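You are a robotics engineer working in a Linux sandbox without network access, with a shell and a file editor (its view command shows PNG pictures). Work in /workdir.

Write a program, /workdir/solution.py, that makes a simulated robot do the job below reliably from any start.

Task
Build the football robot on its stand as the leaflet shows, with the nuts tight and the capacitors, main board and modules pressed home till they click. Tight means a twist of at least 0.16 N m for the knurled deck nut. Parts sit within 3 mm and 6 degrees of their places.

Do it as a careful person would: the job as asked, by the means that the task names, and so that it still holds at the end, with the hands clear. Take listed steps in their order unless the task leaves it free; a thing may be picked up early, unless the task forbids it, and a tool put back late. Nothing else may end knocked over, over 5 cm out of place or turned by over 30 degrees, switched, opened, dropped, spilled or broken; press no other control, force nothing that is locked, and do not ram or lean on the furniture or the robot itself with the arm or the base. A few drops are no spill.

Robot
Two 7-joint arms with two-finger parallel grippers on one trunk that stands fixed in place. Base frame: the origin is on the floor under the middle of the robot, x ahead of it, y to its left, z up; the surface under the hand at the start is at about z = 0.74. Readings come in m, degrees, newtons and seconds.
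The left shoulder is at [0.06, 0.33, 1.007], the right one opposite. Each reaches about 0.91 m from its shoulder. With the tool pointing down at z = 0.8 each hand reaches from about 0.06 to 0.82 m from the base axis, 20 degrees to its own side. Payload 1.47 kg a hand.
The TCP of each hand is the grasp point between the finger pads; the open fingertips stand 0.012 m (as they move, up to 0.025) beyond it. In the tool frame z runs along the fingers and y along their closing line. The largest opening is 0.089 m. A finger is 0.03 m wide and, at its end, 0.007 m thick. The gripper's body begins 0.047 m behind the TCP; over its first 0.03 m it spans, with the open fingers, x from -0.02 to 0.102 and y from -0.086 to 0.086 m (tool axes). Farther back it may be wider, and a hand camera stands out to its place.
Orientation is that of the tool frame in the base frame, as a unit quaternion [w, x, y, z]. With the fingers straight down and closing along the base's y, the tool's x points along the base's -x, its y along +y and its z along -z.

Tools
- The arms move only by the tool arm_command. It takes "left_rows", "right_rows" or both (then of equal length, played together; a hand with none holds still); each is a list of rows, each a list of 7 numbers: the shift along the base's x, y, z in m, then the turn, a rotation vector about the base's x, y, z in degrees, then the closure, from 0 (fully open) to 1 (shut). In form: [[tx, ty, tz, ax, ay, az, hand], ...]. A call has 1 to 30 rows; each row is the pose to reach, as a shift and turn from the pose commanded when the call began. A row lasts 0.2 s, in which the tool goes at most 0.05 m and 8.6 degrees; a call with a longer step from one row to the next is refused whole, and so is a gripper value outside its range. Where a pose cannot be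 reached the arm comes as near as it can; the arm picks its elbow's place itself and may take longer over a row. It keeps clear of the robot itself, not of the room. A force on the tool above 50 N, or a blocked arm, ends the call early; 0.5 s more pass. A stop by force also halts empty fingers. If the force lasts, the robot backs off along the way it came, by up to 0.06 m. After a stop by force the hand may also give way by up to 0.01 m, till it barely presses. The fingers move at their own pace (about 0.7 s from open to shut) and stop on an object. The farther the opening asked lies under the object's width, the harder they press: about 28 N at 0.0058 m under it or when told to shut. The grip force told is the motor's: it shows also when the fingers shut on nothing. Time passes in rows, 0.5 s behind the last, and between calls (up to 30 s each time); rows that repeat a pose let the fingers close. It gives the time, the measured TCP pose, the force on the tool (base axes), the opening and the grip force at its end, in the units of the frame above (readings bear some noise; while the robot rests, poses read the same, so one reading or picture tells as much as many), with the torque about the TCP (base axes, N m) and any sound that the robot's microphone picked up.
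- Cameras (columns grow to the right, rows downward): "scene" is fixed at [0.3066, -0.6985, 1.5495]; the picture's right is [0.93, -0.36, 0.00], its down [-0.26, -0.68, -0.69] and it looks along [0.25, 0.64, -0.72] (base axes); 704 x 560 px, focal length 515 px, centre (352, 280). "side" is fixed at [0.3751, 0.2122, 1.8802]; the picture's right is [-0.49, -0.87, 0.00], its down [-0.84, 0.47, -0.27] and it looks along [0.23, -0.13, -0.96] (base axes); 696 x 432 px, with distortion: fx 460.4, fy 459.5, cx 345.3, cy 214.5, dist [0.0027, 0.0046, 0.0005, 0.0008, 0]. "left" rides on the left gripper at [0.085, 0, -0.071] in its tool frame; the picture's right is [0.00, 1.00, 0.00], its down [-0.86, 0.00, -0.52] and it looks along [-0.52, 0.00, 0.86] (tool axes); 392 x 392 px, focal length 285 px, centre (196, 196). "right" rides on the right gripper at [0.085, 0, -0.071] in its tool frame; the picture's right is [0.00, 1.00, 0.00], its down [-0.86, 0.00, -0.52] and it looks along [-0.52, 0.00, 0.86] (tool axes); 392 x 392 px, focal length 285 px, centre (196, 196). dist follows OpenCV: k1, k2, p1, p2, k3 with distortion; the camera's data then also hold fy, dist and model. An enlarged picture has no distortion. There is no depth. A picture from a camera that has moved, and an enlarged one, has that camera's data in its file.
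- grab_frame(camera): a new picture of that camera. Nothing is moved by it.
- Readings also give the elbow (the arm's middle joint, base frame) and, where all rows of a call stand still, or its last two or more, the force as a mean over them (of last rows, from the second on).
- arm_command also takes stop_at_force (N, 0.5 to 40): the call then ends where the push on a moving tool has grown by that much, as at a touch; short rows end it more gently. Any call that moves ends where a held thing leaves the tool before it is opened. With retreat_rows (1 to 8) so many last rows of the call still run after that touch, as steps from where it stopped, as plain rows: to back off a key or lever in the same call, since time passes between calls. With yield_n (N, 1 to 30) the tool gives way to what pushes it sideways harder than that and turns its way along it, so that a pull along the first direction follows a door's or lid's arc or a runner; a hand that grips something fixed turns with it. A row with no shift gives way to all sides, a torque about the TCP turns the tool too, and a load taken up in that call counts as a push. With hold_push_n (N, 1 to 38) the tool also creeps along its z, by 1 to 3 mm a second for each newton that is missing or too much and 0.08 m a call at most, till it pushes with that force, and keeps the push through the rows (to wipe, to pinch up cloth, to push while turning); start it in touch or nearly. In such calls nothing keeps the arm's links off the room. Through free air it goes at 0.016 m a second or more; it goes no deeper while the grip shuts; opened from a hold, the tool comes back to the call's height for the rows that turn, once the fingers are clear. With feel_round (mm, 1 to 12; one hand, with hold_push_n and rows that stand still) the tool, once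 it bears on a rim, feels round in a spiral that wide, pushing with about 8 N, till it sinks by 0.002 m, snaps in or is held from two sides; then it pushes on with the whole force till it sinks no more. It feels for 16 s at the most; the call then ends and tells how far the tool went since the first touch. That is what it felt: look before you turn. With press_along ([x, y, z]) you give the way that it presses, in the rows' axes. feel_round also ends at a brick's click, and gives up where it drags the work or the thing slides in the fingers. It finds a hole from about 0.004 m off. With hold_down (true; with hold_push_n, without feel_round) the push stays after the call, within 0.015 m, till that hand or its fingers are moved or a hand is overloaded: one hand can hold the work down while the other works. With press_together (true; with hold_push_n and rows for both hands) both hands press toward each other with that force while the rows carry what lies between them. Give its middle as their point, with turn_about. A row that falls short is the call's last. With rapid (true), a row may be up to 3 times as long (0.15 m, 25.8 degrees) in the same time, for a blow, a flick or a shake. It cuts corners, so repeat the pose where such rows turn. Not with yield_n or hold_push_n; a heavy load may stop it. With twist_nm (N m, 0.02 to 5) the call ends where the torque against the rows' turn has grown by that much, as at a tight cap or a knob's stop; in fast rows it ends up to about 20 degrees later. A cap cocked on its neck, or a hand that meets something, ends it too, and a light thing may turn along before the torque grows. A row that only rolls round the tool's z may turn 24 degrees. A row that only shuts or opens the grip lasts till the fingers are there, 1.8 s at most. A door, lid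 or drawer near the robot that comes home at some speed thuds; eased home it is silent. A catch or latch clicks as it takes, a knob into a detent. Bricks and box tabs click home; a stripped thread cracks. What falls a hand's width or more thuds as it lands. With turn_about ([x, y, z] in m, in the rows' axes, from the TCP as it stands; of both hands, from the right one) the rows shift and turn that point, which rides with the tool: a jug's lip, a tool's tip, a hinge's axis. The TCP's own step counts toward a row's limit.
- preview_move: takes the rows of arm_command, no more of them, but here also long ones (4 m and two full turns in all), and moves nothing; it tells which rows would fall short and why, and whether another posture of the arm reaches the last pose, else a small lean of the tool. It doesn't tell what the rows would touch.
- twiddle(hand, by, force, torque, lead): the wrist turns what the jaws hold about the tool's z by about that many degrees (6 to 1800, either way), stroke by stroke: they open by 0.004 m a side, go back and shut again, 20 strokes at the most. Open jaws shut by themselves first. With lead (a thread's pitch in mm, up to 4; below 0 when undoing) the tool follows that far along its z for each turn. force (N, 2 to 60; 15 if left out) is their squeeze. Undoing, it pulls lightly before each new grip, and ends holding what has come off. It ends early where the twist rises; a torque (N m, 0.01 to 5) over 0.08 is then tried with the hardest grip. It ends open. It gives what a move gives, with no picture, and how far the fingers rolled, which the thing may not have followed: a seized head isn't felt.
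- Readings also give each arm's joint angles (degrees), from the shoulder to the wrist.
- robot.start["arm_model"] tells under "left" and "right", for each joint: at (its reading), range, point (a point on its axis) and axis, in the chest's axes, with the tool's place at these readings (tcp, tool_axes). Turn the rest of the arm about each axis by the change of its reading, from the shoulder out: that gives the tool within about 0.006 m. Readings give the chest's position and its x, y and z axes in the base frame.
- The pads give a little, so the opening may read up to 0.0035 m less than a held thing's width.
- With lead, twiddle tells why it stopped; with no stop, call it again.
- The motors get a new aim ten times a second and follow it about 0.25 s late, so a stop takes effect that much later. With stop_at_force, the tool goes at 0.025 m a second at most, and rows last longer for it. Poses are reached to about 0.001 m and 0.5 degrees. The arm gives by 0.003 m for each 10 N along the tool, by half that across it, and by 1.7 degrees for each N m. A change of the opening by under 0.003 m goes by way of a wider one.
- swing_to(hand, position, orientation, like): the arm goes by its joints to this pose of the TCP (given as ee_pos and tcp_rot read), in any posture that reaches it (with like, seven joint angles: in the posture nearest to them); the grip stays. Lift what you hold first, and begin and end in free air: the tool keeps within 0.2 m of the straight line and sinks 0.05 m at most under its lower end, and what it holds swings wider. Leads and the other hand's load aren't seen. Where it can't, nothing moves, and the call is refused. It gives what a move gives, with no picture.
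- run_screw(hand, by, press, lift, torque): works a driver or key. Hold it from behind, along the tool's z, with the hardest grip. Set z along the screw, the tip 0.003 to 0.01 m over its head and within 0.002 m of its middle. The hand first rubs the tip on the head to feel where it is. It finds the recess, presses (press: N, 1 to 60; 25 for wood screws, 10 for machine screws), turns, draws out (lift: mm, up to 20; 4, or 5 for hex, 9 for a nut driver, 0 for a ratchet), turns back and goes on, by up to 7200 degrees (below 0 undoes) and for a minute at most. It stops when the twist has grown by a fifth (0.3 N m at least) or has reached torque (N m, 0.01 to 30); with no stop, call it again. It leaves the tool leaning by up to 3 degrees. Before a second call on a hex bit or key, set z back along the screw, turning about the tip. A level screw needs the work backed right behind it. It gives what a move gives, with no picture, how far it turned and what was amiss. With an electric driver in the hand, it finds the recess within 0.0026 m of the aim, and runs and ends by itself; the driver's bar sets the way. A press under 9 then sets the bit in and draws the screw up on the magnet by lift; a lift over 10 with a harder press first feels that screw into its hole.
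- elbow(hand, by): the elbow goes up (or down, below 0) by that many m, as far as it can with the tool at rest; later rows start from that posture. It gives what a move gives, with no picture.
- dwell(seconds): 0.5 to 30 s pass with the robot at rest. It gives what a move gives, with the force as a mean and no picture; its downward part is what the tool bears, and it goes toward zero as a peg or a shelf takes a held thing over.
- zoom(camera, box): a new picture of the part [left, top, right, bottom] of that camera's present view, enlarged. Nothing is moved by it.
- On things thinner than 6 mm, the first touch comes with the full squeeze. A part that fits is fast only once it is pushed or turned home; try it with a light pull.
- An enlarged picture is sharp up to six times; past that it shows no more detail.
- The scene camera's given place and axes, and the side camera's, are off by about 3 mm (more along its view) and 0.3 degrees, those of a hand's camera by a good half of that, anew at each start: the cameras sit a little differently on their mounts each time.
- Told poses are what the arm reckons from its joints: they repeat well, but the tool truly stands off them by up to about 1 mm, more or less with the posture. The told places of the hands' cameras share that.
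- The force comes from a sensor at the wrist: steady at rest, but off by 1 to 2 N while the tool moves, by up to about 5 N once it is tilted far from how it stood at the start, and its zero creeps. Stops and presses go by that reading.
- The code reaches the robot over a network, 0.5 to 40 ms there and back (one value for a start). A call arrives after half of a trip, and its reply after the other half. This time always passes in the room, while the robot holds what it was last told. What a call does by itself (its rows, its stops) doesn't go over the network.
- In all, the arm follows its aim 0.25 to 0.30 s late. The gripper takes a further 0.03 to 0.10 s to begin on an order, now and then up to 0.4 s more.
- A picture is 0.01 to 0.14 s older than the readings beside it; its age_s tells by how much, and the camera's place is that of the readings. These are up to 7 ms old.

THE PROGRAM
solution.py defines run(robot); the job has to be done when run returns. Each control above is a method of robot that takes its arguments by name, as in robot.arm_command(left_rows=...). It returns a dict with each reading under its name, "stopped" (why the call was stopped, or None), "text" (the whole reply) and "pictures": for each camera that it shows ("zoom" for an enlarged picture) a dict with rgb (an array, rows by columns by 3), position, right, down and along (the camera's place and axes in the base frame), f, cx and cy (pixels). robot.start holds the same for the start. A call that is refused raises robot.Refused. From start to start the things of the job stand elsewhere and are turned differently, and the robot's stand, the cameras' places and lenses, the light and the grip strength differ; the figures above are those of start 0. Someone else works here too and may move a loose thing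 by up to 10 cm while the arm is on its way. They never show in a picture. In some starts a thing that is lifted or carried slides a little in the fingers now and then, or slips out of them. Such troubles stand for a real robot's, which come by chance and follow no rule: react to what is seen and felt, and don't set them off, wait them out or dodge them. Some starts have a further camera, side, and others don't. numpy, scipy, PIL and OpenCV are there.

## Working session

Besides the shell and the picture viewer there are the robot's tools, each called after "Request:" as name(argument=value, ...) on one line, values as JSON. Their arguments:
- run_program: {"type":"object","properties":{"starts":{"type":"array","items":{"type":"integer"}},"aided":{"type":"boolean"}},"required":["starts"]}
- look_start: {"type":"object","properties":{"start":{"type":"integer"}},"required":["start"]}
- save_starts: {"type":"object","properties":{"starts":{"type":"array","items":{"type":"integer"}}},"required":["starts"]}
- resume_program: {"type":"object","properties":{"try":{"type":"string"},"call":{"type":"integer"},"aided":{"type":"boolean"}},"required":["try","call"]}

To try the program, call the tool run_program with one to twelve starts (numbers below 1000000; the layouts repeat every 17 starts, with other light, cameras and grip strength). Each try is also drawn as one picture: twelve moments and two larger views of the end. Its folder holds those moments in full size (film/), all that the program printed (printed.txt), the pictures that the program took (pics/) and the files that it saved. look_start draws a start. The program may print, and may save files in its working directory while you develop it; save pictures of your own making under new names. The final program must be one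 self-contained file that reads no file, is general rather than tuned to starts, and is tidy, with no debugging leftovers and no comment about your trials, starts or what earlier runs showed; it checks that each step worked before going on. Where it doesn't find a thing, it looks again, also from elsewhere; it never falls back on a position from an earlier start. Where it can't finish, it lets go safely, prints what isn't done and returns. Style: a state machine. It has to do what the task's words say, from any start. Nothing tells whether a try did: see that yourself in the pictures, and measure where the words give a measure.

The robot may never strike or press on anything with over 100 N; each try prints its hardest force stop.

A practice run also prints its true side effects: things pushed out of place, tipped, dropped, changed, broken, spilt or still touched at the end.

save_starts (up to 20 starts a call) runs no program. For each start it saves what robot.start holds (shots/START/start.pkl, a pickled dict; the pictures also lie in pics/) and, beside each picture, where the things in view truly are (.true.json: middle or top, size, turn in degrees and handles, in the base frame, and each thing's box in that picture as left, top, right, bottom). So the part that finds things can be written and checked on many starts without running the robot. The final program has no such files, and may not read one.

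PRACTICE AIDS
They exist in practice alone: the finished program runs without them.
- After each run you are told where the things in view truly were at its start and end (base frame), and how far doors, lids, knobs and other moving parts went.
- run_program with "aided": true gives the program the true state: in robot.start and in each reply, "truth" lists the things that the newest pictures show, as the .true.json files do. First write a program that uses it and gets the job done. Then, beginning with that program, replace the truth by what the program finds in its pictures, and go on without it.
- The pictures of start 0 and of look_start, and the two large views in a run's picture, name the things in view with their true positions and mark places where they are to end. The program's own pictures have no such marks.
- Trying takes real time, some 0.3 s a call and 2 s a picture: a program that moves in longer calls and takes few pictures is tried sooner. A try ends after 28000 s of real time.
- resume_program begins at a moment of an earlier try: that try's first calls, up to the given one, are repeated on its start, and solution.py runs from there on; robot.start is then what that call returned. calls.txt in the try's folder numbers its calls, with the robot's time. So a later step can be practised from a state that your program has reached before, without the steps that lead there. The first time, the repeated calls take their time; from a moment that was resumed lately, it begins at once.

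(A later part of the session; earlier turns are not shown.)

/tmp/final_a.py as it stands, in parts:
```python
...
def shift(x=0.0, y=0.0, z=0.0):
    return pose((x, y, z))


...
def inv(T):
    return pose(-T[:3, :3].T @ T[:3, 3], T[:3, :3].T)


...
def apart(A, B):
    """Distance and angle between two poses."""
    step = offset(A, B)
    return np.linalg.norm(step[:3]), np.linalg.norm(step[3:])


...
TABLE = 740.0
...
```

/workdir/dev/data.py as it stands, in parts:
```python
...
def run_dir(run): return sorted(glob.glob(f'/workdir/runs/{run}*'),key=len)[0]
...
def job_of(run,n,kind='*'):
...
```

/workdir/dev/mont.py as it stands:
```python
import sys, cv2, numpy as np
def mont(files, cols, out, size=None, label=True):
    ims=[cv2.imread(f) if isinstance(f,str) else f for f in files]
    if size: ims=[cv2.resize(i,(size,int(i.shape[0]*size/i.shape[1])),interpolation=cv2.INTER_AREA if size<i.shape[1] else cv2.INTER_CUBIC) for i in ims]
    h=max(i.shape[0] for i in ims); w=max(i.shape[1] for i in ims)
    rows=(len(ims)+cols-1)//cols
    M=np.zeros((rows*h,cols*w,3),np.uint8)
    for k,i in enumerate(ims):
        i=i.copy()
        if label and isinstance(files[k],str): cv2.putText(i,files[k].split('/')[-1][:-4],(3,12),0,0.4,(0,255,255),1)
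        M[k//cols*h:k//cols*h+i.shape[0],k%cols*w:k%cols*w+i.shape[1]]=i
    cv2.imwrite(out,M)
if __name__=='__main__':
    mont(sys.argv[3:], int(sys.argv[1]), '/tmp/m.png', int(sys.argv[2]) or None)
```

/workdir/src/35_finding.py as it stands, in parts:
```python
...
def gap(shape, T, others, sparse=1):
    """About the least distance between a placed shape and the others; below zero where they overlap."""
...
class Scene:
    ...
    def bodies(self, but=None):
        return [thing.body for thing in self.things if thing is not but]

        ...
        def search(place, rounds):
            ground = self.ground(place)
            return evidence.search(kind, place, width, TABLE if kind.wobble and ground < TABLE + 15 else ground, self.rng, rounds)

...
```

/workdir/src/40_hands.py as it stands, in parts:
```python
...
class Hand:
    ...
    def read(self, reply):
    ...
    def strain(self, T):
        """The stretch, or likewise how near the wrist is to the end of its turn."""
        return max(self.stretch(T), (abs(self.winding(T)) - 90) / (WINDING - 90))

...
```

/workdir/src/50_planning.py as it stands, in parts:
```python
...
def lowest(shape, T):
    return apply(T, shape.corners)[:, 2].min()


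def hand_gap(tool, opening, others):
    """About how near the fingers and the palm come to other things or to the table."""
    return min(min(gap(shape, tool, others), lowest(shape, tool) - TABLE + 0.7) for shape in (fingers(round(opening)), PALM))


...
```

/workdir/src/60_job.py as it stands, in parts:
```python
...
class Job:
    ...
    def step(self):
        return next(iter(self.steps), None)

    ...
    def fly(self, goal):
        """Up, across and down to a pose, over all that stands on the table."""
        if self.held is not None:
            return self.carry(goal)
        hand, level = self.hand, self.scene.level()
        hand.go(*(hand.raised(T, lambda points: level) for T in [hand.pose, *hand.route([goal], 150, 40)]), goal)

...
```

```bash
cd /workdir; cat src/50_planning.py; cat src/20_models.py; ls runs
```

```text
# ---------------------------------------------------------------- the leaflet's steps and the grips for them

@dataclasses.dataclass(frozen=True, eq=False)
class Step:
    name: str
    host: str               # the part that it is fitted to
    seat: np.ndarray        # in the host's frame
    entry: float            # how high over its seat the part begins to engage
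    rise: float             # how high over its seat it is free of all the rest
    ways: int = 1           # in how many turned ways it fits
    finish: str = "rest"    # or "click", or "screw"

    def __str__(self):
        return {"rest": "fit the {}", "click": "press the {} home", "screw": "screw the {} tight"}[self.finish].format(self.name)


STEPS = [Step("solenoid", "chassis", shift(0, -17), 7, 85), Step("dribbler", "chassis", shift(0, -60), 8, 85, 2),
         *[Step("drive", "chassis", T, 8, 85) for T in WHEELS],
         *[Step("capacitor", "chassis", shift(x, 2), 8, 85, 24, "click") for x in (34, -34)],
         *[Step("sleeve", "chassis", shift(*post), POST_HEIGHT, 85, 24) for post in POSTS],
         Step("deck", "chassis", shift(z=DECK_LEVEL), 15, 30),
         *[Step("nut", "deck", shift(*post, DECK_THICK), 12.5, 28, 24, "screw") for post in POSTS],
         Step("board", "deck", shift(0, -28, DECK_THICK), 10.5, 28, 1, "click"),
         Step("gyro", "board", shift(33, 0, 13.9), 5.6, 30, 2, "click"),
         Step("radio", "board", shift(-33, 0, 13.9), 5.6, 30, 2, "click"),
         Step("battery", "deck", shift(0, 68.5, -DECK_LEVEL), DECK_TOP, 85)]


@dataclasses.dataclass(frozen=True, eq=False)
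class Grip:
    tool: np.ndarray        # the tool's pose in the part's frame
    width: float
    flaw: float = 0.0       # how much worse it is than a deep and square one
    final: bool = False     # whether the part can be fitted from it


ALONG_X, ALONG_Y, ALL_ROUND = (90, 270), (0, 180), range(0, 360, 15)
SQUARE, SLIGHT, STEEP, ANY_PITCH = (0,), (-12, 0, 12), range(-60, 61, 12), range(-180, 180, 12)


def grips(centre, width, bite, yaws, pitches=ANY_PITCH, final=False, aside=0):
    """Grips round a point of a part; the fingertips reach beyond that point by the bite."""
    return [Grip(tool_pose(centre, yaw, pitch) @ shift(x, 0, bite - tip_depth(width)), width,
                 final * abs(pitch) / 25 + max(2 - bite, 0) / 12 + aside / 25, final)
            for yaw in yaws for pitch in pitches for x in {aside, -aside}]


def pinch(points, normals, x, depth):
    """Where pads that are set so meet a surface, given in the tool's axes: both sides, and the stretch that they share."""
    between = (np.abs(points[:, 0] - x) < 15) & (points[:, 2] < depth)
    on_pads = between & (np.abs(points[:, 0] - x) < 13) & (np.abs(points[:, 2] - depth + 16) < 15)
    sides = points[between, 1].min(initial=99), points[between, 1].max(initial=-99)
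    spots = [points[on_pads & (np.abs(points[:, 1] - y) < 0.5) & (way * normals[:, 1] > 0.97)] for y, way in zip(sides, (-1, 1))]
    lo, hi = (np.max([spot.min(0, initial=999) for spot in spots], 0), np.min([spot.max(0, initial=-999) for spot in spots], 0))
    return sides, lo[[0, 2]], hi[[0, 2]]


def makeshift_grips(shape, part):
    """Grips between any two opposite faces or flanks of a part that lies as no usual grip suits it."""
    found, skin = [], shape.skin[0]
    for axis in [Z, *(turn(Z, a)[:3, 1] for a in range(0, 180, 18 if shape.round else 90))]:
        down = -part[2, :3] + axis * (part[2, :3] @ axis)
        for pitch in STEEP if np.linalg.norm(down) > 0.91 else ():
            frame = pose(rot=np.array([np.cross(axis, unit(down)), axis, unit(down)]).T) @ turn(Y, pitch)
            points, normals, middle = (rows @ frame[:3, :3] for rows in (skin[:, :3], skin[:, 3:6], shape.middle))
            top = points[:, 2].min()
            for x, depth in itertools.product(spread(points[:, 0].min() - 10, points[:, 0].max() + 10, 8),
                                              top + np.array([4, 6, 8, 10, 13, 17, 23, 30])):
                (left, right), lo, hi = pinch(points, normals, x, depth)
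                if (hi > lo - 1).all() and np.linalg.norm(hi - lo) > 4 and 8 < right - left < FULL_OPENING - 8:
                    flaw = np.linalg.norm((lo + hi) / 2 - middle[[0, 2]]) / 30 + 4 / np.linalg.norm(hi - lo) + 1 / (depth - lo[1])
                    tool = frame @ shift(x, (left + right) / 2, depth - tip_depth(right - left))
                    found += [Grip(tool @ turn(Z, spin), right - left, flaw) for spin in (0, 180)]
    return found


def module_grips(wide, deep):
    return [grip for width, yaws in ((wide, ALONG_X), (deep, ALONG_Y)) for grip in
            grips((0, 0, 10), width, 5, yaws, SQUARE, True)
            + grips((0, 0, 10), width, 2, yaws) + grips((0, 0, 10), width, -3, yaws)]


GRIPS = {
    "solenoid": grips((0, 0, 15), 26, 5, ALONG_X, SQUARE, True) + grips((0, 0, 15), 26, 5, ALONG_X, STEEP)
    + grips((0, -10, 14), 70, 1, ALONG_Y),
    "dribbler": grips((0, 0, 48), 16, 9, ALONG_Y, SLIGHT, True) + grips((0, 0, 48), 16, 9, ALONG_Y, STEEP)
    + grips((0, 0, 42), 76, 5, ALONG_X) + grips((0, 0, 34), 76, -6, ALONG_X),
    "drive": grips((10.3, 0, 38), 36.4, 10, ALONG_X, SLIGHT, True) + grips((10.3, 0, 38), 36.4, 10, ALONG_X)
    + grips((10.3, 0, 32), 36.4, 2, ALONG_X) + grips((24.1, 0, 21.2), 56.6, 7, ALONG_Y),
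    "capacitor": grips((0, 0, 45), 22, 4, ALL_ROUND, SQUARE, True) + grips((0, 0, 34), 22, 5, ALL_ROUND, STEEP)
    + grips((0, 0, 30), 22, 5, ALONG_Y) + grips((0, 0, 36), 22, 6, ALONG_Y, aside=8),
    "sleeve": grips((0, 0, 50), 12.9, 8, ALL_ROUND, SLIGHT, True) + grips((0, 0, 46), 12.9, 4, ALL_ROUND, STEEP)
    + grips((0, 0, 29), 12.9, 4, ALONG_Y) + grips((0, 0, 46), 12.9, 3, ALONG_Y, aside=11),
    "deck": grips((0, -27.85, 8), 13.9, 4.3, ALONG_Y, SQUARE, True) + grips((0, -27.85, 9.5), 13.9, 1.5, ALONG_Y, (-15, 15)),
    "nut": grips((0, 0, 9), 22.6, 5, ALL_ROUND, SQUARE, True) + grips((0, 0, 9), 22.6, 2, ALL_ROUND, range(-24, 25, 12))
    + [grip for aside in (0, 6, 11) for grip in grips((0, 0, 9.2), 22.6, 1.5, ALONG_Y, aside=aside)],
    "board": grips((0, 0, 23), 22.1, 5, ALONG_X + ALONG_Y, SQUARE, True)
    + grips((0, 0, 25), 22.1, 2, ALONG_Y, range(-24, 25, 12)) + grips((0, 0, 13), 56, 1, ALONG_Y),
    "gyro": module_grips(22.8, 22.8),
    "radio": module_grips(19.8, 25.8),
    "battery": grips((0, 0, 84), 18.4, 10, ALONG_Y, SLIGHT, True) + grips((0, 0, 86), 34.8, 8, ALONG_X, range(-36, 37, 12), True)
    + grips((0, 0, 62), 18.4, 6, ALONG_Y) + grips((0, 0, 62), 34.8, 3, ALONG_X) + grips((0, 0, 62), 34.8, -5, ALONG_X),
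}
STANDING = {"drive": turn(Y, -13)}
HOVER, LIFT = 70.0, 45.0
ROUNDABOUT = 9.0    # the cost of having to put a part down once more


def lowest(shape, T):
    return apply(T, shape.corners)[:, 2].min()


def hand_gap(tool, opening, others):
    """About how near the fingers and the palm come to other things or to the table."""
    return min(min(gap(shape, tool, others), lowest(shape, tool) - TABLE + 0.7) for shape in (fingers(round(opening)), PALM))


def handy(tool):
    """Whether the tool points down steeply enough, with both fingers about equally high."""
    return angle(tool[:3, 2], -Z) < 66 and abs(tool[2, 1]) < 0.42


def cheapest(ways):
    return sorted((way for way in ways if way[0] < np.inf), key=lambda way: way[0])


@dataclasses.dataclass
class Plan:
    hand: Hand
    grip: Grip
    opening: float          # of the fingers on their way to the part
    goal: np.ndarray        # the part's pose when it is let go
    final: bool


class Planner:
    """Finds a grip that takes a part to its seat, or else to a place where it can be gripped anew."""

    def __init__(self, scene, hands, thing, step, shunned):
        """The more often no plan was found, the less heed is paid to loose things that were not seen for sure."""
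        self.scene, self.hands, self.thing, self.step, self.shunned = scene, hands, thing, step, shunned
        self.shape, self.grips, self.rooms = thing.kind.shape, GRIPS[step.name], {}
        self.standing = STANDING.get(step.name, np.eye(4))
        least = np.interp(sum(hand is None for hand, _ in shunned), (0, 1, 3), (0, LIKELY, SURE))
        self.others = [other.body for other in scene.things
                       if other is not thing and (other.merit >= least or other.seated or not other.kind.loose)]

    def room(self, tool, width, part, play):
        """The best opening for coming to a part or leaving it, and the room that the hand then has."""
        key = (tool.round(1) + 0).tobytes(), width, play
        if key not in self.rooms:
            best = width, min(hand_gap(tool, width, self.others), gap(PALM, tool, [(self.shape, part)]))
            options = []
            for opening in (min(width + extra, FULL_OPENING) for extra in play if best[1] > 0.8):
                room = min(hand_gap(tool @ shift(z=-back), opening, self.others) for back in (0, 20, 45, 80))
                options.append((min(room, best[1] + 2, 0.5 * (opening - width) + 3 * (len(play) == 1)), opening))
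                if room > 0.5 * (opening - width):
                    break
            self.rooms[key] = max(options)[::-1] if options else best
        return self.rooms[key]

    def effort(self, hand, part, grip, rise=LIFT):
        """How hard it is to reach a grip, and to lift the part from there; inf if that cannot be done."""
        tool = part @ grip.tool
        strain = max(hand.strain(tool), *(0.93 * hand.stretch(T) for T in (shift(z=rise) @ tool, tool @ shift(z=-HOVER))))
        failures = sum(max(1 - apart(tool, T)[1] / 50, 0) for other, T in self.shunned
                       if other is hand and apart(tool, T)[0] < 30)
        across = max(-hand.side * tool[1, 3] - 120, 0) / 200
        return strain ** 3 + (angle(tool[:3, 2], -Z) / 50) ** 2 + across + 0.6 * failures if strain < 1 else np.inf

    def cramp(self, part, grip, play=(16, 10, 6)):
        room = self.room(part @ grip.tool, grip.width, part, play)[1]
        return 1.5 * max(1 - room / 5, 0) ** 2 if room > 0.8 else np.inf

    def picks(self, part, grips, count=10):
        """Cost, hand and grip of the best ways to take up a part; grips tells a further cost for each."""
        ways, found = [], []
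        for grip, cost in grips.items():
            tool = part @ grip.tool
            if handy(tool) and lowest(fingers(round(grip.width)), tool) > TABLE:
                cost += grip.flaw + abs(tool[2, 1])
                ways += [(cost + self.effort(hand, part, grip), hand, grip) for hand in self.hands]
        for cost, hand, grip in cheapest(ways):
            if len(found) < count or cost < found[count - 1][0]:
                found = cheapest(found + [(cost + self.cramp(part, grip), hand, grip)])
        return found[:count]

    def fittings(self):
        """For each hand and final grip, the cost of the best way to hold the part at its seat, and that seat."""
        seat, table, efforts = self.scene.all(self.step.host)[0].pose @ self.step.seat, {}, {}
        for hand, grip in itertools.product(self.hands, (grip for grip in self.grips if grip.final)):
            ways = []
            for part in (seat @ turn(Z, 360 * k / self.step.ways) for k in range(self.step.ways)):
                key = hand, ((part @ grip.tool).round(1) + 0).tobytes()
                if key not in efforts:
                    cost = self.effort(hand, part, grip, self.step.rise)
                    efforts[key] = cost + self.cramp(part, grip, (5,)) if cost < np.inf else cost
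                ways.append((efforts[key], part))
            for way in cheapest(ways)[:1]:
                table[hand, grip] = way
        return table

    def to_seat(self, part):
        """Cost, hand and grip of the ways that take a part straight to its seat."""
        return cheapest((cost + self.fittings[hand, grip][0], hand, grip)
                        for cost, hand, grip in self.picks(part, {grip: 0 for _, grip in self.fittings}, 40)
                        if (hand, grip) in self.fittings)

    def seating_cost(self, part):
        return min((cost for cost, _, _ in self.to_seat(part)), default=ROUNDABOUT)

    def standing_cost(self, part):
        """The cost of taking a part up so that it can be stood on the table."""
        return min((cost for cost, _, _ in self.picks(part, self.standing_grips, 1)), default=np.inf)

    def standing_grips(self):
        return {grip: 0 for grip in self.grips if self.lowered(self.standing, grip)[1] < 5}

    def free_places(self):
        """Some places on either side of the stand with room round them, near the part if possible."""
        stand, here = self.scene.all("chassis")[0].pose[:3, 3], self.thing.middle
        grid = np.array([[x, y, TABLE + 8] for x in np.arange(self.scene.table[0] + 40 + self.shape.radius, 720, 25)
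                         for y in np.arange(-500, 501, 25)])
        room = np.min([cKDTree(apply(T, shape.cloud)[:, :2]).query(grid[:, :2])[0]
                       for shape, T in self.scene.bodies(self.thing)], 0) - self.shape.radius
        cost = (np.maximum(70 - room, 0) / 35) ** 2 + np.abs(grid[:, 0] - 500) / 300 \
            + np.abs(grid[:, 1] - stand[1]) / 700 + np.linalg.norm(grid - here, axis=1) / 500
        places = []
        for k in np.argsort(cost):
            same_side = [place for _, place in places if (place[1] > stand[1]) == (grid[k, 1] > stand[1])]
            if room[k] > 12 and len(same_side) < 4 and all(np.linalg.norm(grid[k] - place) > 110 for place in same_side):
                places.append((cost[k], grid[k]))
        return places

    def lowered(self, attitude, grip):
        """The part in this attitude as near the table as it and the hand can come, and how far it then has to fall."""
        part = shift(z=TABLE - lowest(self.shape, attitude)) @ attitude
        tool = part @ grip.tool
        if not handy(tool) or abs(tool[2, 1]) > 0.3:
            return part, np.inf
        fall = max(TABLE + 1 - min(lowest(shape, tool) for shape in (fingers(round(grip.width)), PALM)), 0)
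        return shift(z=fall) @ part, fall

    @staticmethod
    def righted(grip):
        """The most nearly upright attitude that a part can be given in this grip."""
        return max((tool_pose((0, 0, 0), 0, pitch) @ inv(grip.tool) for pitch in STEEP), key=lambda T: T[2, 2])

    def by_way_of(self, picks, attitude, onward):
        """Ways to put the part down from one of the picks, in the attitude for its grip; onward tells the cost from there."""
        ways, checked, after = [], [], {}
        for pick, hand, grip in picks:
            low, fall = self.lowered(attitude(grip), grip)
            for (cost, place), yaw in itertools.product(self.free_places, range(0, 360, 20)):
                goal = shift(*place[:2]) @ turn(Z, yaw) @ shift(*-apply(low, self.shape.middle)[:2]) @ low
                ways.append((cost + pick + self.effort(hand, goal, grip), hand, grip, goal, shift(z=-fall) @ goal))
        for cost, hand, grip, goal, rest in cheapest(ways):
            if (len(checked) >= 6 and cost > checked[0][0]) or sum(cost < ROUNDABOUT for cost in after.values()) > 25:
                break
            cost, key = cost + self.cramp(goal, grip, (10,)), rest.round(1).tobytes()
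            if cost < np.inf:
                if key not in after:
                    after[key] = onward(rest) if onward else 0
                checked = cheapest(checked + [(cost + 0.5 * after[key], hand, grip, goal)])
        return checked

    def plan(self):
        """The best plan for the part as it lies: to its seat, stood up, moved as it is, or at least turned more upright."""
        part = self.thing.pose

        def plan(hand, grip, goal, final):
            return Plan(hand, grip, self.room(part @ grip.tool, grip.width, part, (16, 10, 6))[0], goal, final)

        for _, hand, grip in self.to_seat(part):
            return plan(hand, grip, self.fittings[hand, grip][1], True)
        for makeshift in (False, True) if self.fittings else ():
            choice = makeshift_grips(self.shape, part) if makeshift else self.grips
            choice = [grip for _, _, grip in self.picks(part, dict.fromkeys(choice, 0), 150)] if makeshift else choice
            for attitude, onward, most in ((lambda grip: self.standing, self.seating_cost, 5),
                                           (lambda grip: pose(rot=part[:3, :3]), self.standing_cost, 2),
                                           (self.righted, None, 30)):
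                falls = {grip: self.lowered(attitude(grip), grip)[1] for grip in choice if handy(part @ grip.tool)}
                grips = {grip: fall / (most + 2) + angle(attitude(grip)[:3, 2], Z) / 15
                         for grip, fall in falls.items() if fall < most}
                for _, hand, grip, goal in self.by_way_of(self.picks(part, grips), attitude, onward):
                    return plan(hand, grip, goal, False)
        return None

    def put_down(self, hand, grip):
        """A plan for freeing the hand of the part that it holds in this grip, if there is any."""
        for attitude, onward in ((lambda grip: self.standing, self.seating_cost), (self.righted, None)):
            if self.lowered(attitude(grip), grip)[1] < 30:
                for _, _, _, goal in self.by_way_of([(0, hand, grip)], attitude, onward):
                    return Plan(hand, grip, grip.width, goal, False)
        return None
# ---------------------------------------------------------------- the things of the job
# Each part is modelled as it sits in the finished robot: x to the right, y to the back, z up from its foot.

TABLE = 740.0
CHASSIS_TOP = 28.0
DECK_LEVEL, DECK_THICK, DECK_TOP = 58.0, 2.5, 60.5
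POSTS, POST_HEIGHT = ((0, 25), (76, 10), (-76, 10)), 73.0
WHEELS = [turn(Z, a - 90) @ shift(58.15) for a in (136, -136, 59, -59)]


def ring(x, y):
    outer, inner = arc(14.9, 15, 375, 13), arc(11.9, 15, 375, 13)
    return [Solid([inner[k], outer[k], outer[k + 1], inner[k + 1]], 0, 8.2, "black", shift(x, y)) for k in range(12)]


def chassis_solids():
    plate = [(44.7, -70), (79.5, -11), (72.9, 31.2), (28.2, 74.5)]
    solids = [Solid(plate + [(-x, y) for x, y in plate[::-1]], -3, 0, "metal")]
    solids += [Solid(np.r_[arc(87.5, a, b, 6), arc(74, b, a, 2)], -3, 0, "metal")
               for a, b in ((-9.5, 24.5), (68, 112), (155.5, 189.5))]
    solids += ring(34, 2) + ring(-34, 2)
    solids += fence(27.6, (-42.9, 8.9), 2.5, 6.8, "orange") + fence(37.2, (57.9, 79.1), 2.2, 16, "orange")
    solids += [rod(Z, (x, y, 0), 5.9, (0, POST_HEIGHT), "metal", 0.5) for x, y in POSTS]
    pins = [(32, -60, 0), (-32, -60, 0)] + [apply(T, (0, y, 0)) for T in WHEELS for y in (12, -12)]
    return solids + [rod(Z, pin, 4, (0, 7.2), "metal", 0.8) for pin in pins]


def drive_solids():
    solids = [box((-12, 14.7), 38, (0, 8), "metal"), box((12.1, 14.7), 38, (8, 56.1), "metal", 0.5),
              box((9.3, 12.1), 36.6, (17, 55), "green", 0.4), rod(X, (0, 0, 36), 35.6, (-7.9, 9.3), "black", 0.8),
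              spot(-X, (-7.9, 0, 36), 12.6, "metal"), spot(X, (28.5, 0, 21.2), 5.5, "metal"),
              rod(X, (0, 0, 21.2), 37.5, (15.7, 19.7), "black"),
              rod(X, (0, 0, 21.2), 53.6, (19.7, 28.5), "metal", 0.5)]
    solids += [spot(way * Z, (0, y, 4 + 4 * way), 4.9, "black") for y in (12, -12) for way in (1, -1)]
    roller = rod(Y, (24.1, 0, 23), 10.6, 2.8, "black", 1)
    return solids + [roller.moved(shift(z=21.2) @ turn(X, k * 360 / 21)) for k in range(21)]


def module_solids(wide, deep, paint):
    return [box(wide + 0.2, deep + 0.2, (0, 7), paint), box(wide, deep, (7, 16), paint, 0.6), patch(16, 6, 16, "white")]


def deck_solids():
    return [Solid(arc(87.5, -53.1, 233.1, 48), 0, DECK_THICK, "plate"), box(39.8, (-34.8, -20.9), (DECK_THICK, 13), "black"),
            patch(37.8, (57.6, 79.4), DECK_THICK, "table")] + [spot(Z, (x, y, DECK_THICK), 7.4, "table") for x, y in POSTS]


def battery_solids():
    def slab(xs, foot, proud, paint):
        side = [(9.25 + proud, foot), (9.25 + proud, 85.5), (5.2 + proud, 95.2 + proud)]
        return Solid(side + [(-y, z) for y, z in side[::-1]], *xs, paint, pose(rot=np.array([Y, Z, X]).T))

    return [slab((-16, 16), 0, 0, "black"), slab((8.4, 16.1), 82, 0.1, "teal"), box(34.4, 13.4, (26, 84.5), "metal"),
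            box((-12, 8), (-9.35, -9.25), (5, 51.7), "white"), box(15.2, 8.4, (94, 101.3), "yellow", 0.5)] \
        + [solid for x in (3.5, -3.5) for solid in (rod(Z, (x, 0, 0), 6.8, (101.3, 109.3), "yellow"),
                                                    spot(Z, (x, 0, 109.3), 3.7, "black"))]


CHASSIS = Shape(chassis_solids(), 2.5)
CHASSIS_ON_STAND = Shape(CHASSIS.solids + [box(210, 210, (-CHASSIS_TOP, 8 - CHASSIS_TOP), "wood", 1)], 2.5)
DRIVE = Shape(drive_solids())
DECK = Shape(deck_solids(), 3)
SOLENOID = Shape([box(26, 50, (0, 2), "metal", 0.4), box(26, (-25, -22.4), (0, 28), "metal", 1),
                  box(26, (22.4, 25), (0, 28), "metal", 1), rod(Y, (0, 0, 15.2), 25, 44.8, "orange"),
                  rod(Y, (0, 0, 15.2), 8, (-41.8, -25), "metal"), box(34, (-45, -41.8), (8, 20.2), "metal", 1)])
DRIBBLER = Shape([box(75.9, 16, (42.2, 54), "blue", 1.4), box((26, 38), 16, (0, 42.2), "blue", 0.3),
                  box((-38, -26), 16, (0, 42.2), "blue", 0.3), rod(X, (0, 0, 30.8), 12.8, 52, "orange"),
                  spot(Z, (32, 0, 54.3), 4.4, "metal"), spot(Z, (-32, 0, 54.3), 4.4, "metal")])
CAPACITOR = Shape([rod(Z, (0, 0, 0), 22, (0, 50), "black", 1.4), spot(Z, (0, 0, 50), 17.1, "metal"),
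                   rod(Z, (0, 0, 0), 22.2, (29.7, 35.8), "yellow")], 1.5)
SLEEVE = Shape([rod(Z, (0, 0, 0), 12.9, (0, 58), "red", 0.5), spot(Z, (0, 0, 58), 6.8, "black"),
                spot(-Z, (0, 0, 0), 6.8, "black")], 1.5)
NUT = Shape([rod(Z, (0, 0, 0), 22.5, (4.3, 14), "yellow"), rod(Z, (0, 0, 0), 12, (0, 4.3), "yellow"),
             spot(Z, (0, 0, 14), 6.4, "black"), spot(-Z, (0, 0, 0), 6.4, "black")], 1.5)
BOARD = Shape([box(99.9, 56, (11.8, 13.9), "green"), box(22.1, 22.1, (13.9, 30.2), "metal"),
               box((-39, -27), 17.9, (13.9, 19.5), "blue", 0.3), box((25.5, 40.5), 14.9, (13.9, 19.5), "red", 0.3),
               patch((19.9, 46.1), 32.2, 13.9, "white"), patch((-46.1, -19.9), 32.2, 13.9, "white"),
               box(72.9, (-23.5, -18.1), (13.9, 17.3), "black")]
              + [rod(Z, (x, y, 0), 5, (0, 11.8), "yellow") for x in (45, -45) for y in (23, -23)], 2.5)
GYRO = Shape(module_solids(22.8, 22.8, "red"), 1.5)
RADIO = Shape(module_solids(19.8, 25.8, "blue"), 1.5)
BATTERY = Shape(battery_solids(), 2)
RAIL = Shape([box(325, 50, (0, 11.5), "wood", 0.5)], 5)
RACK = Shape([box(250, 56, (0, 9), "wood", 0.5)] + placed(shift(82, 0, 9), fence(38, 23, 3, 16, "wood")), 5)
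LEAFLET = Shape(placed(turn(X, 55.5), [box(420, (10, 312), (-3, 0), "paper"), patch((-200, 48), (287, 307), 0, "print")]
                       + [spot(Z, (82 * column, y, 0), 62, "print") for column in range(-2, 3) for y in (133, 225)]
                       + [spot(Z, (x, 50, 0), size, "print") for x, size in ((-160, 45), (-40, 68), (119, 68))]), 8)


# ---------------------------------------------------------------- the hand

FULL_OPENING = 89.0
CAMERA_SIZE, CAMERA_FOCUS = 392, 285.0
HAND_CAMERA = pose((85, 0, -71), turn(Y, -31.13)[:3, :3] @ turn(Z, 90)[:3, :3])


def tip_depth(opening):
    """How far the fingertips stand beyond the TCP."""
    return np.sqrt(57 ** 2 - (opening / 2 - 8.5) ** 2) - 32.2


@functools.lru_cache(None)
def fingers(opening):
    """Both fingers with their links, in the tool frame."""
    y, z = opening / 2, tip_depth(opening)
    link = [(y + 3, z - 37), (y - 2, z - 72), (y + 25, z - 100), (y + 50 - y / 5, z - 64 - y / 3), (y + 17, z - 40)]
    one = [box(30, (y, y + 7), (z - 38, z), "finger"), box(17, (y + 7, y + 13), (z - 40, z - 8), "finger"),
           Solid(link, -14, 14, "finger", pose(rot=np.array([Y, Z, X]).T))]
    return Shape(one + placed(turn(Z, 180), one), 4)


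def pads(opening):
    """The ends of both fingers, as the hand's camera sees them."""
    y, z = opening / 2, tip_depth(opening) - 1.2
    one = [box(30, (y, y + 7.5), (z - 34, z), "black", 0.8)]
    return Shape(one + placed(turn(Z, 180), one), 1)


PALM = Shape([box(54, 102, (-110, -46), "finger"), box(76, 102, (-170, -110), "finger"),
              rod(Z, (0, 0, 0), 100, (-300, -170), "finger"), box((-57, -27), 34, (-124, -77), "finger")]
             + placed(HAND_CAMERA, [box(28, 26, (-27, 0), "finger"), box(14, (0, 80), (-21, -7), "finger")]), 6)
PALM_FRONT = Shape(PALM.solids[:1])
002_start0
003_start0
004_start13
005_start13
006_start13
007_start0
007_start1
007_start2
007_start4
007_start5
007_start7
008_start0
008_start1
009_start17
009_start18
009_start19
009_start20
009_start21
009_start22
009_start23
009_start24
009_start25
010_start0
011_start0
012_start0
013_start0
014_start0
015_start0
016_start1
016_start2
016_start3
016_start4
017_start2
018_start2
019_start2
020_start8
021_start10
021_start11
021_start12
021_start14
021_start15
021_start2
021_start3
021_start5
021_start6
021_start7
021_start8
021_start9
022_start10
022_start11
022_start2
022_start3
022_start5
022_start6
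022_start7
023_start2
024_start2
025_start27
025_start29
025_start30
025_start31
025_start32
025_start33
025_start34
025_start42
026_start35
026_start36
026_start37
026_start38
026_start41
026_start48
026_start50
026_start51
027_start39
027_start40
027_start43
027_start44
027_start45
027_start46
027_start47
027_start49
028_start57
028_start59
028_start60
028_start61
028_start62
028_start63
028_start64
028_start66
029_start0
029_start1
029_start3
029_start4
030_start0
031_start0
032_start0
```

```bash
cd /workdir; cat > /tmp/tcarry.py <<'EOF'
exec(open('/workdir/dev/data.py').read())
import re
runs=sys.argv[1:]
for run in runs:
    fs=sorted(glob.glob(f'{run_dir(run)}/state_*_ALIGN.pkl')+glob.glob(f'{run_dir(run)}/state_*_STAGE.pkl'))
    for f in fs:
        n,kind=re.search(r'state_(\d+)_(\w+)\.pkl',f).groups()
        job,d=job_of(run,int(n),kind)
        if job.held is None: continue
        hand=job.hand
        rec=[]
        def play(poses,**o):
            rec.extend(poses); hand.pose=poses[-1]; return True
        hand.play=play
        start=hand.pose
        goal=shift(z=job.step.rise if kind=='ALIGN' else 28)@job.way.goal@inv(job.held)
        t=time.process_time()
        job.fly(goal)
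        t=time.process_time()-t
        others=job.scene.bodies(job.thing); sh=job.thing.kind.shape
        pg=[gap(sh,T@job.held,others) for T in rec]
        hg=[hand_gap(T,hand.opening,others) for T in rec]
        low=[lowest(sh,T@job.held)-TABLE for T in rec]
        st=[hand.strain(T) for T in rec]
        steps=[apart(a,b) for a,b in zip([start]+rec,rec)]
        print(run,n,kind,job.thing.kind.name,'rows',len(rec),'cpu %.2f'%t,'partgap %.0f'%min(pg),'handgap %.0f'%min(hg),'low med %.0f max %.0f'%(np.median(low),max(low)),'strain %.2f (ends %.2f %.2f)'%(max(st),hand.strain(start),hand.strain(goal)),'step %.0f %.1f'%tuple(np.max(steps,0)))
EOF
python /tmp/tcarry.py 027_start39 027_start40 2>&1 | cut -c1-150
```

```text
027_start39 0068 ALIGN solenoid rows 12 cpu 0.48 partgap 14 handgap 24 low med 112 max 119 strain 0.12 (ends 0.00 0.12) step 35 2.1
027_start39 0100 ALIGN dribbler rows 19 cpu 0.30 partgap 19 handgap 50 low med 89 max 113 strain 0.02 (ends 0.02 0.02) step 34 3.0
027_start39 0132 STAGE drive rows 18 cpu 0.27 partgap 27 handgap 42 low med 65 max 75 strain 0.26 (ends 0.20 0.26) step 39 2.2
027_start39 0151 ALIGN drive rows 29 cpu 0.38 partgap 15 handgap 37 low med 116 max 119 strain 0.39 (ends 0.37 0.37) step 29 6.0
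027_start39 0184 STAGE drive rows 40 cpu 0.66 partgap 17 handgap 25 low med 55 max 59 strain 0.58 (ends 0.44 0.00) step 32 4.9
027_start39 0210 ALIGN drive rows 23 cpu 0.36 partgap 17 handgap 37 low med 80 max 119 strain 0.81 (ends 0.00 0.80) step 40 2.1
027_start39 0242 STAGE drive rows 33 cpu 0.54 partgap 12 handgap 20 low med 53 max 56 strain 0.68 (ends 0.68 0.00) step 31 5.7
027_start39 0264 ALIGN drive rows 27 cpu 0.43 partgap 18 handgap 40 low med 83 max 117 strain 0.88 (ends 0.18 0.87) step 36 2.3
027_start39 0294 STAGE drive rows 26 cpu 0.41 partgap 32 handgap 39 low med 46 max 48 strain 0.11 (ends 0.11 0.00) step 23 4.9
027_start39 0316 ALIGN drive rows 20 cpu 0.32 partgap 23 handgap 40 low med 85 max 117 strain 0.46 (ends 0.19 0.45) step 39 2.0
027_start39 0347 ALIGN capacitor rows 19 cpu 0.32 partgap 18 handgap 50 low med 113 max 119 strain 0.20 (ends 0.00 0.19) step 32 6.3
027_start39 0377 ALIGN capacitor rows 19 cpu 0.28 partgap 19 handgap 50 low med 113 max 119 strain 0.34 (ends 0.01 0.33) step 35 2.5
027_start39 0405 ALIGN sleeve rows 11 cpu 0.18 partgap 12 handgap 50 low med 119 max 119 strain 0.35 (ends 0.25 0.34) step 38 5.5
027_start39 0441 STAGE sleeve rows 18 cpu 0.23 partgap 34 handgap 20 low med 81 max 119 strain 0.34 (ends 0.19 0.34) step 38 3.5
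027_start39 0481 STAGE sleeve rows 41 cpu 0.84 partgap 39 handgap 45 low med 46 max 46 strain 0.48 (ends 0.48 0.40) step 34 5.7
027_start39 0503 ALIGN sleeve rows 16 cpu 0.16 partgap 12 handgap 49 low med 108 max 119 strain 0.36 (ends 0.19 0.35) step 36 5.8
027_start39 0533 ALIGN sleeve rows 13 cpu 0.14 partgap 12 handgap 50 low med 113 max 119 strain 0.30 (ends 0.26 0.17) step 32 3.3
027_start39 0564 ALIGN sleeve rows 19 cpu 0.35 partgap 12 handgap 50 low med 113 max 119 strain 0.47 (ends 0.27 0.46) step 36 6.5
027_start39 0606 ALIGN deck rows 16 cpu 0.24 partgap 15 handgap 21 low med 119 max 119 strain 0.65 (ends 0.27 0.65) step 37 0.4
027_start39 0634 ALIGN nut rows 22 cpu 0.31 partgap 15 handgap 19 low med 119 max 119 strain 0.31 (ends 0.00 0.30) step 37 6.1
027_start39 0671 STAGE nut rows 13 cpu 0.16 partgap 29 handgap 24 low med 119 max 133 strain 0.19 (ends 0.19 0.01) step 37 3.1
027_start39 0693 STAGE nut rows 34 cpu 0.45 partgap 50 handgap 30 low med 51 max 52 strain 0.55 (ends 0.55 0.00) step 16 6.2
027_start39 0715 ALIGN nut rows 25 cpu 0.37 partgap 15 handgap 19 low med 119 max 119 strain 0.31 (ends 0.00 0.30) step 35 6.3
027_start39 0846 ALIGN nut rows 14 cpu 0.18 partgap 15 handgap 19 low med 112 max 119 strain 0.10 (ends 0.00 0.10) step 38 4.0
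027_start39 0938 ALIGN nut rows 22 cpu 0.23 partgap 15 handgap 19 low med 116 max 121 strain 0.42 (ends 0.00 0.42) step 35 6.1
027_start39 1030 ALIGN board rows 20 cpu 0.24 partgap 18 handgap 32 low med 114 max 121 strain 0.65 (ends 0.00 0.65) step 36 5.6
027_start39 1063 ALIGN gyro rows 20 cpu 0.28 partgap 14 handgap 19 low med 124 max 137 strain 0.58 (ends 0.56 0.03) step 40 5.9
027_start39 1094 ALIGN gyro rows 22 cpu 0.27 partgap 14 handgap 19 low med 123 max 137 strain 0.61 (ends 0.58 0.53) step 41 6.2
027_start39 1124 ALIGN radio rows 21 cpu 0.17 partgap 14 handgap 18 low med 114 max 137 strain 0.18 (ends 0.00 0.17) step 37 3.5
027_start39 1154 ALIGN battery rows 20 cpu 0.19 partgap 22 handgap 50 low med 101 max 121 strain 0.63 (ends 0.61 0.58) step 41 6.3
027_start40 0068 ALIGN solenoid rows 15 cpu 0.12 partgap 14 handgap 25 low med 127 max 135 strain 0.55 (ends 0.01 0.52) step 40 2.3
027_start40 0111 STAGE dribbler rows 20 cpu 0.13 partgap 47 handgap 50 low med 127 max 127 strain 0.02 (ends 0.00 0.02) step 41 5.8
027_start40 0130 STAGE dribbler rows 11 cpu 0.04 partgap 50 handgap 50 low med 107 max 128 strain 0.00 (ends 0.00 0.00) step 41 0.4
027_start40 0153 STAGE dribbler rows 11 cpu 0.04 partgap 50 handgap 50 low med 107 max 128 strain 0.00 (ends 0.00 0.00) step 41 0.6
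027_start40 0174 STAGE dribbler rows 11 cpu 0.05 partgap 50 handgap 50 low med 107 max 128 strain 0.00 (ends 0.00 0.00) step 41 0.5
027_start40 0194 STAGE dribbler rows 11 cpu 0.06 partgap 50 handgap 50 low med 107 max 128 strain 0.01 (ends 0.01 0.01) step 41 0.6
027_start40 0216 STAGE dribbler rows 11 cpu 0.05 partgap 50 handgap 50 low med 107 max 128 strain 0.01 (ends -0.00 0.01) step 41 0.6
027_start40 0238 STAGE dribbler rows 11 cpu 0.05 partgap 50 handgap 50 low med 107 max 127 strain 0.01 (ends 0.00 0.01) step 41 1.0
027_start40 0260 STAGE dribbler rows 11 cpu 0.05 partgap 50 handgap 50 low med 107 max 128 strain 0.01 (ends -0.00 0.01) step 41 0.4
027_start40 0281 STAGE dribbler rows 11 cpu 0.05 partgap 50 handgap 50 low med 107 max 128 strain 0.01 (ends 0.00 0.01) step 41 0.4
027_start40 0303 STAGE dribbler rows 11 cpu 0.05 partgap 50 handgap 50 low med 107 max 128 strain 0.00 (ends 0.00 0.00) step 41 0.5
027_start40 0333 STAGE dribbler rows 11 cpu 0.04 partgap 50 handgap 47 low med 107 max 128 strain 0.00 (ends 0.00 0.00) step 41 0.9
027_start40 0353 STAGE dribbler rows 11 cpu 0.06 partgap 50 handgap 47 low med 107 max 128 strain 0.00 (ends 0.00 0.00) step 41 0.8
027_start40 0375 STAGE dribbler rows 11 cpu 0.05 partgap 50 handgap 46 low med 107 max 128 strain 0.00 (ends 0.00 0.00) step 41 1.0
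```

```bash
cd /workdir; (python /tmp/tcarry.py 027_start43 027_start44 027_start45 027_start46 027_start47 027_start49 > /tmp/c1.txt 2>&1 & python /tmp/tcarry.py 026_start35 026_start36 026_start37 026_start38 026_start41 026_start48 026_start50 026_start51 > /tmp/c2.txt 2>&1; wait); cat /tmp/c1.txt /tmp/c2.txt | wc -l; grep -c Trace /tmp/c1.txt /tmp/c2.txt; cat /tmp/c1.txt /tmp/c2.txt | awk '$10<10 || $12<14 || $19>0.92 || $6>55' | cut -c1-150
```

```text
350
/tmp/c1.txt:0
/tmp/c2.txt:0
027_start43 0212 ALIGN dribbler rows 23 cpu 0.37 partgap 18 handgap 50 low med 113 max 129 strain 0.93 (ends 0.15 0.93) step 39 6.4
027_start43 0267 ALIGN drive rows 30 cpu 0.46 partgap 15 handgap 41 low med 119 max 120 strain 0.97 (ends 0.47 0.97) step 32 5.8
027_start43 0469 ALIGN capacitor rows 20 cpu 0.24 partgap 19 handgap 50 low med 119 max 128 strain 1.07 (ends 0.06 1.07) step 36 5.0
027_start43 0631 ALIGN sleeve rows 15 cpu 0.22 partgap 12 handgap 32 low med 92 max 119 strain 0.97 (ends 1.01 0.70) step 40 4.1
027_start43 0872 ALIGN nut rows 16 cpu 0.18 partgap 15 handgap 19 low med 119 max 129 strain 0.96 (ends 0.67 0.96) step 40 4.0
027_start43 0893 ALIGN nut rows 42 cpu 0.38 partgap 15 handgap 20 low med 119 max 119 strain 0.96 (ends 0.83 0.96) step 34 6.3
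027_start43 1338 ALIGN gyro rows 23 cpu 0.27 partgap 14 handgap 19 low med 126 max 137 strain 0.95 (ends 0.90 0.95) step 39 6.0
027_start43 1426 ALIGN battery rows 27 cpu 0.32 partgap 18 handgap 50 low med 113 max 135 strain 0.93 (ends 0.96 0.93) step 27 5.6
027_start45 0151 ALIGN drive rows 39 cpu 0.48 partgap 21 handgap 41 low med 78 max 120 strain 0.94 (ends 0.18 0.94) step 38 5.9
027_start47 0512 STAGE sleeve rows 21 cpu 0.28 partgap 7 handgap 28 low med 59 max 119 strain 0.66 (ends 0.59 0.00) step 35 2.8
026_start41 0126 ALIGN drive rows 30 cpu 0.46 partgap 15 handgap 39 low med 119 max 121 strain 0.99 (ends 0.00 0.99) step 40 6.4
026_start41 0453 ALIGN sleeve rows 20 cpu 0.27 partgap 12 handgap 50 low med 119 max 119 strain 0.95 (ends 0.52 0.95) step 36 5.5
026_start48 0173 ALIGN drive rows 43 cpu 0.61 partgap 16 handgap 40 low med 119 max 120 strain 0.94 (ends 0.40 0.94) step 42 6.3
026_start50 0147 ALIGN drive rows 27 cpu 0.23 partgap 16 handgap 39 low med 106 max 120 strain 0.99 (ends 0.16 0.99) step 25 6.0
026_start50 0224 ALIGN drive rows 40 cpu 0.32 partgap 21 handgap 47 low med 119 max 120 strain 1.02 (ends 0.69 1.02) step 35 6.0
026_start50 0598 ALIGN nut rows 33 cpu 0.47 partgap 15 handgap 20 low med 117 max 119 strain 0.97 (ends 0.05 0.97) step 34 6.4
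026_start50 1091 ALIGN battery rows 15 cpu 0.20 partgap 22 handgap 50 low med 120 max 121 strain 0.98 (ends 0.31 0.98) step 38 6.0
026_start51 0256 ALIGN drive rows 27 cpu 0.35 partgap 23 handgap 39 low med 94 max 118 strain 1.04 (ends 0.17 1.04) step 36 4.0
026_start51 0711 ALIGN nut rows 30 cpu 0.23 partgap 15 handgap 20 low med 121 max 123 strain 0.95 (ends 0.21 0.95) step 27 6.3
```

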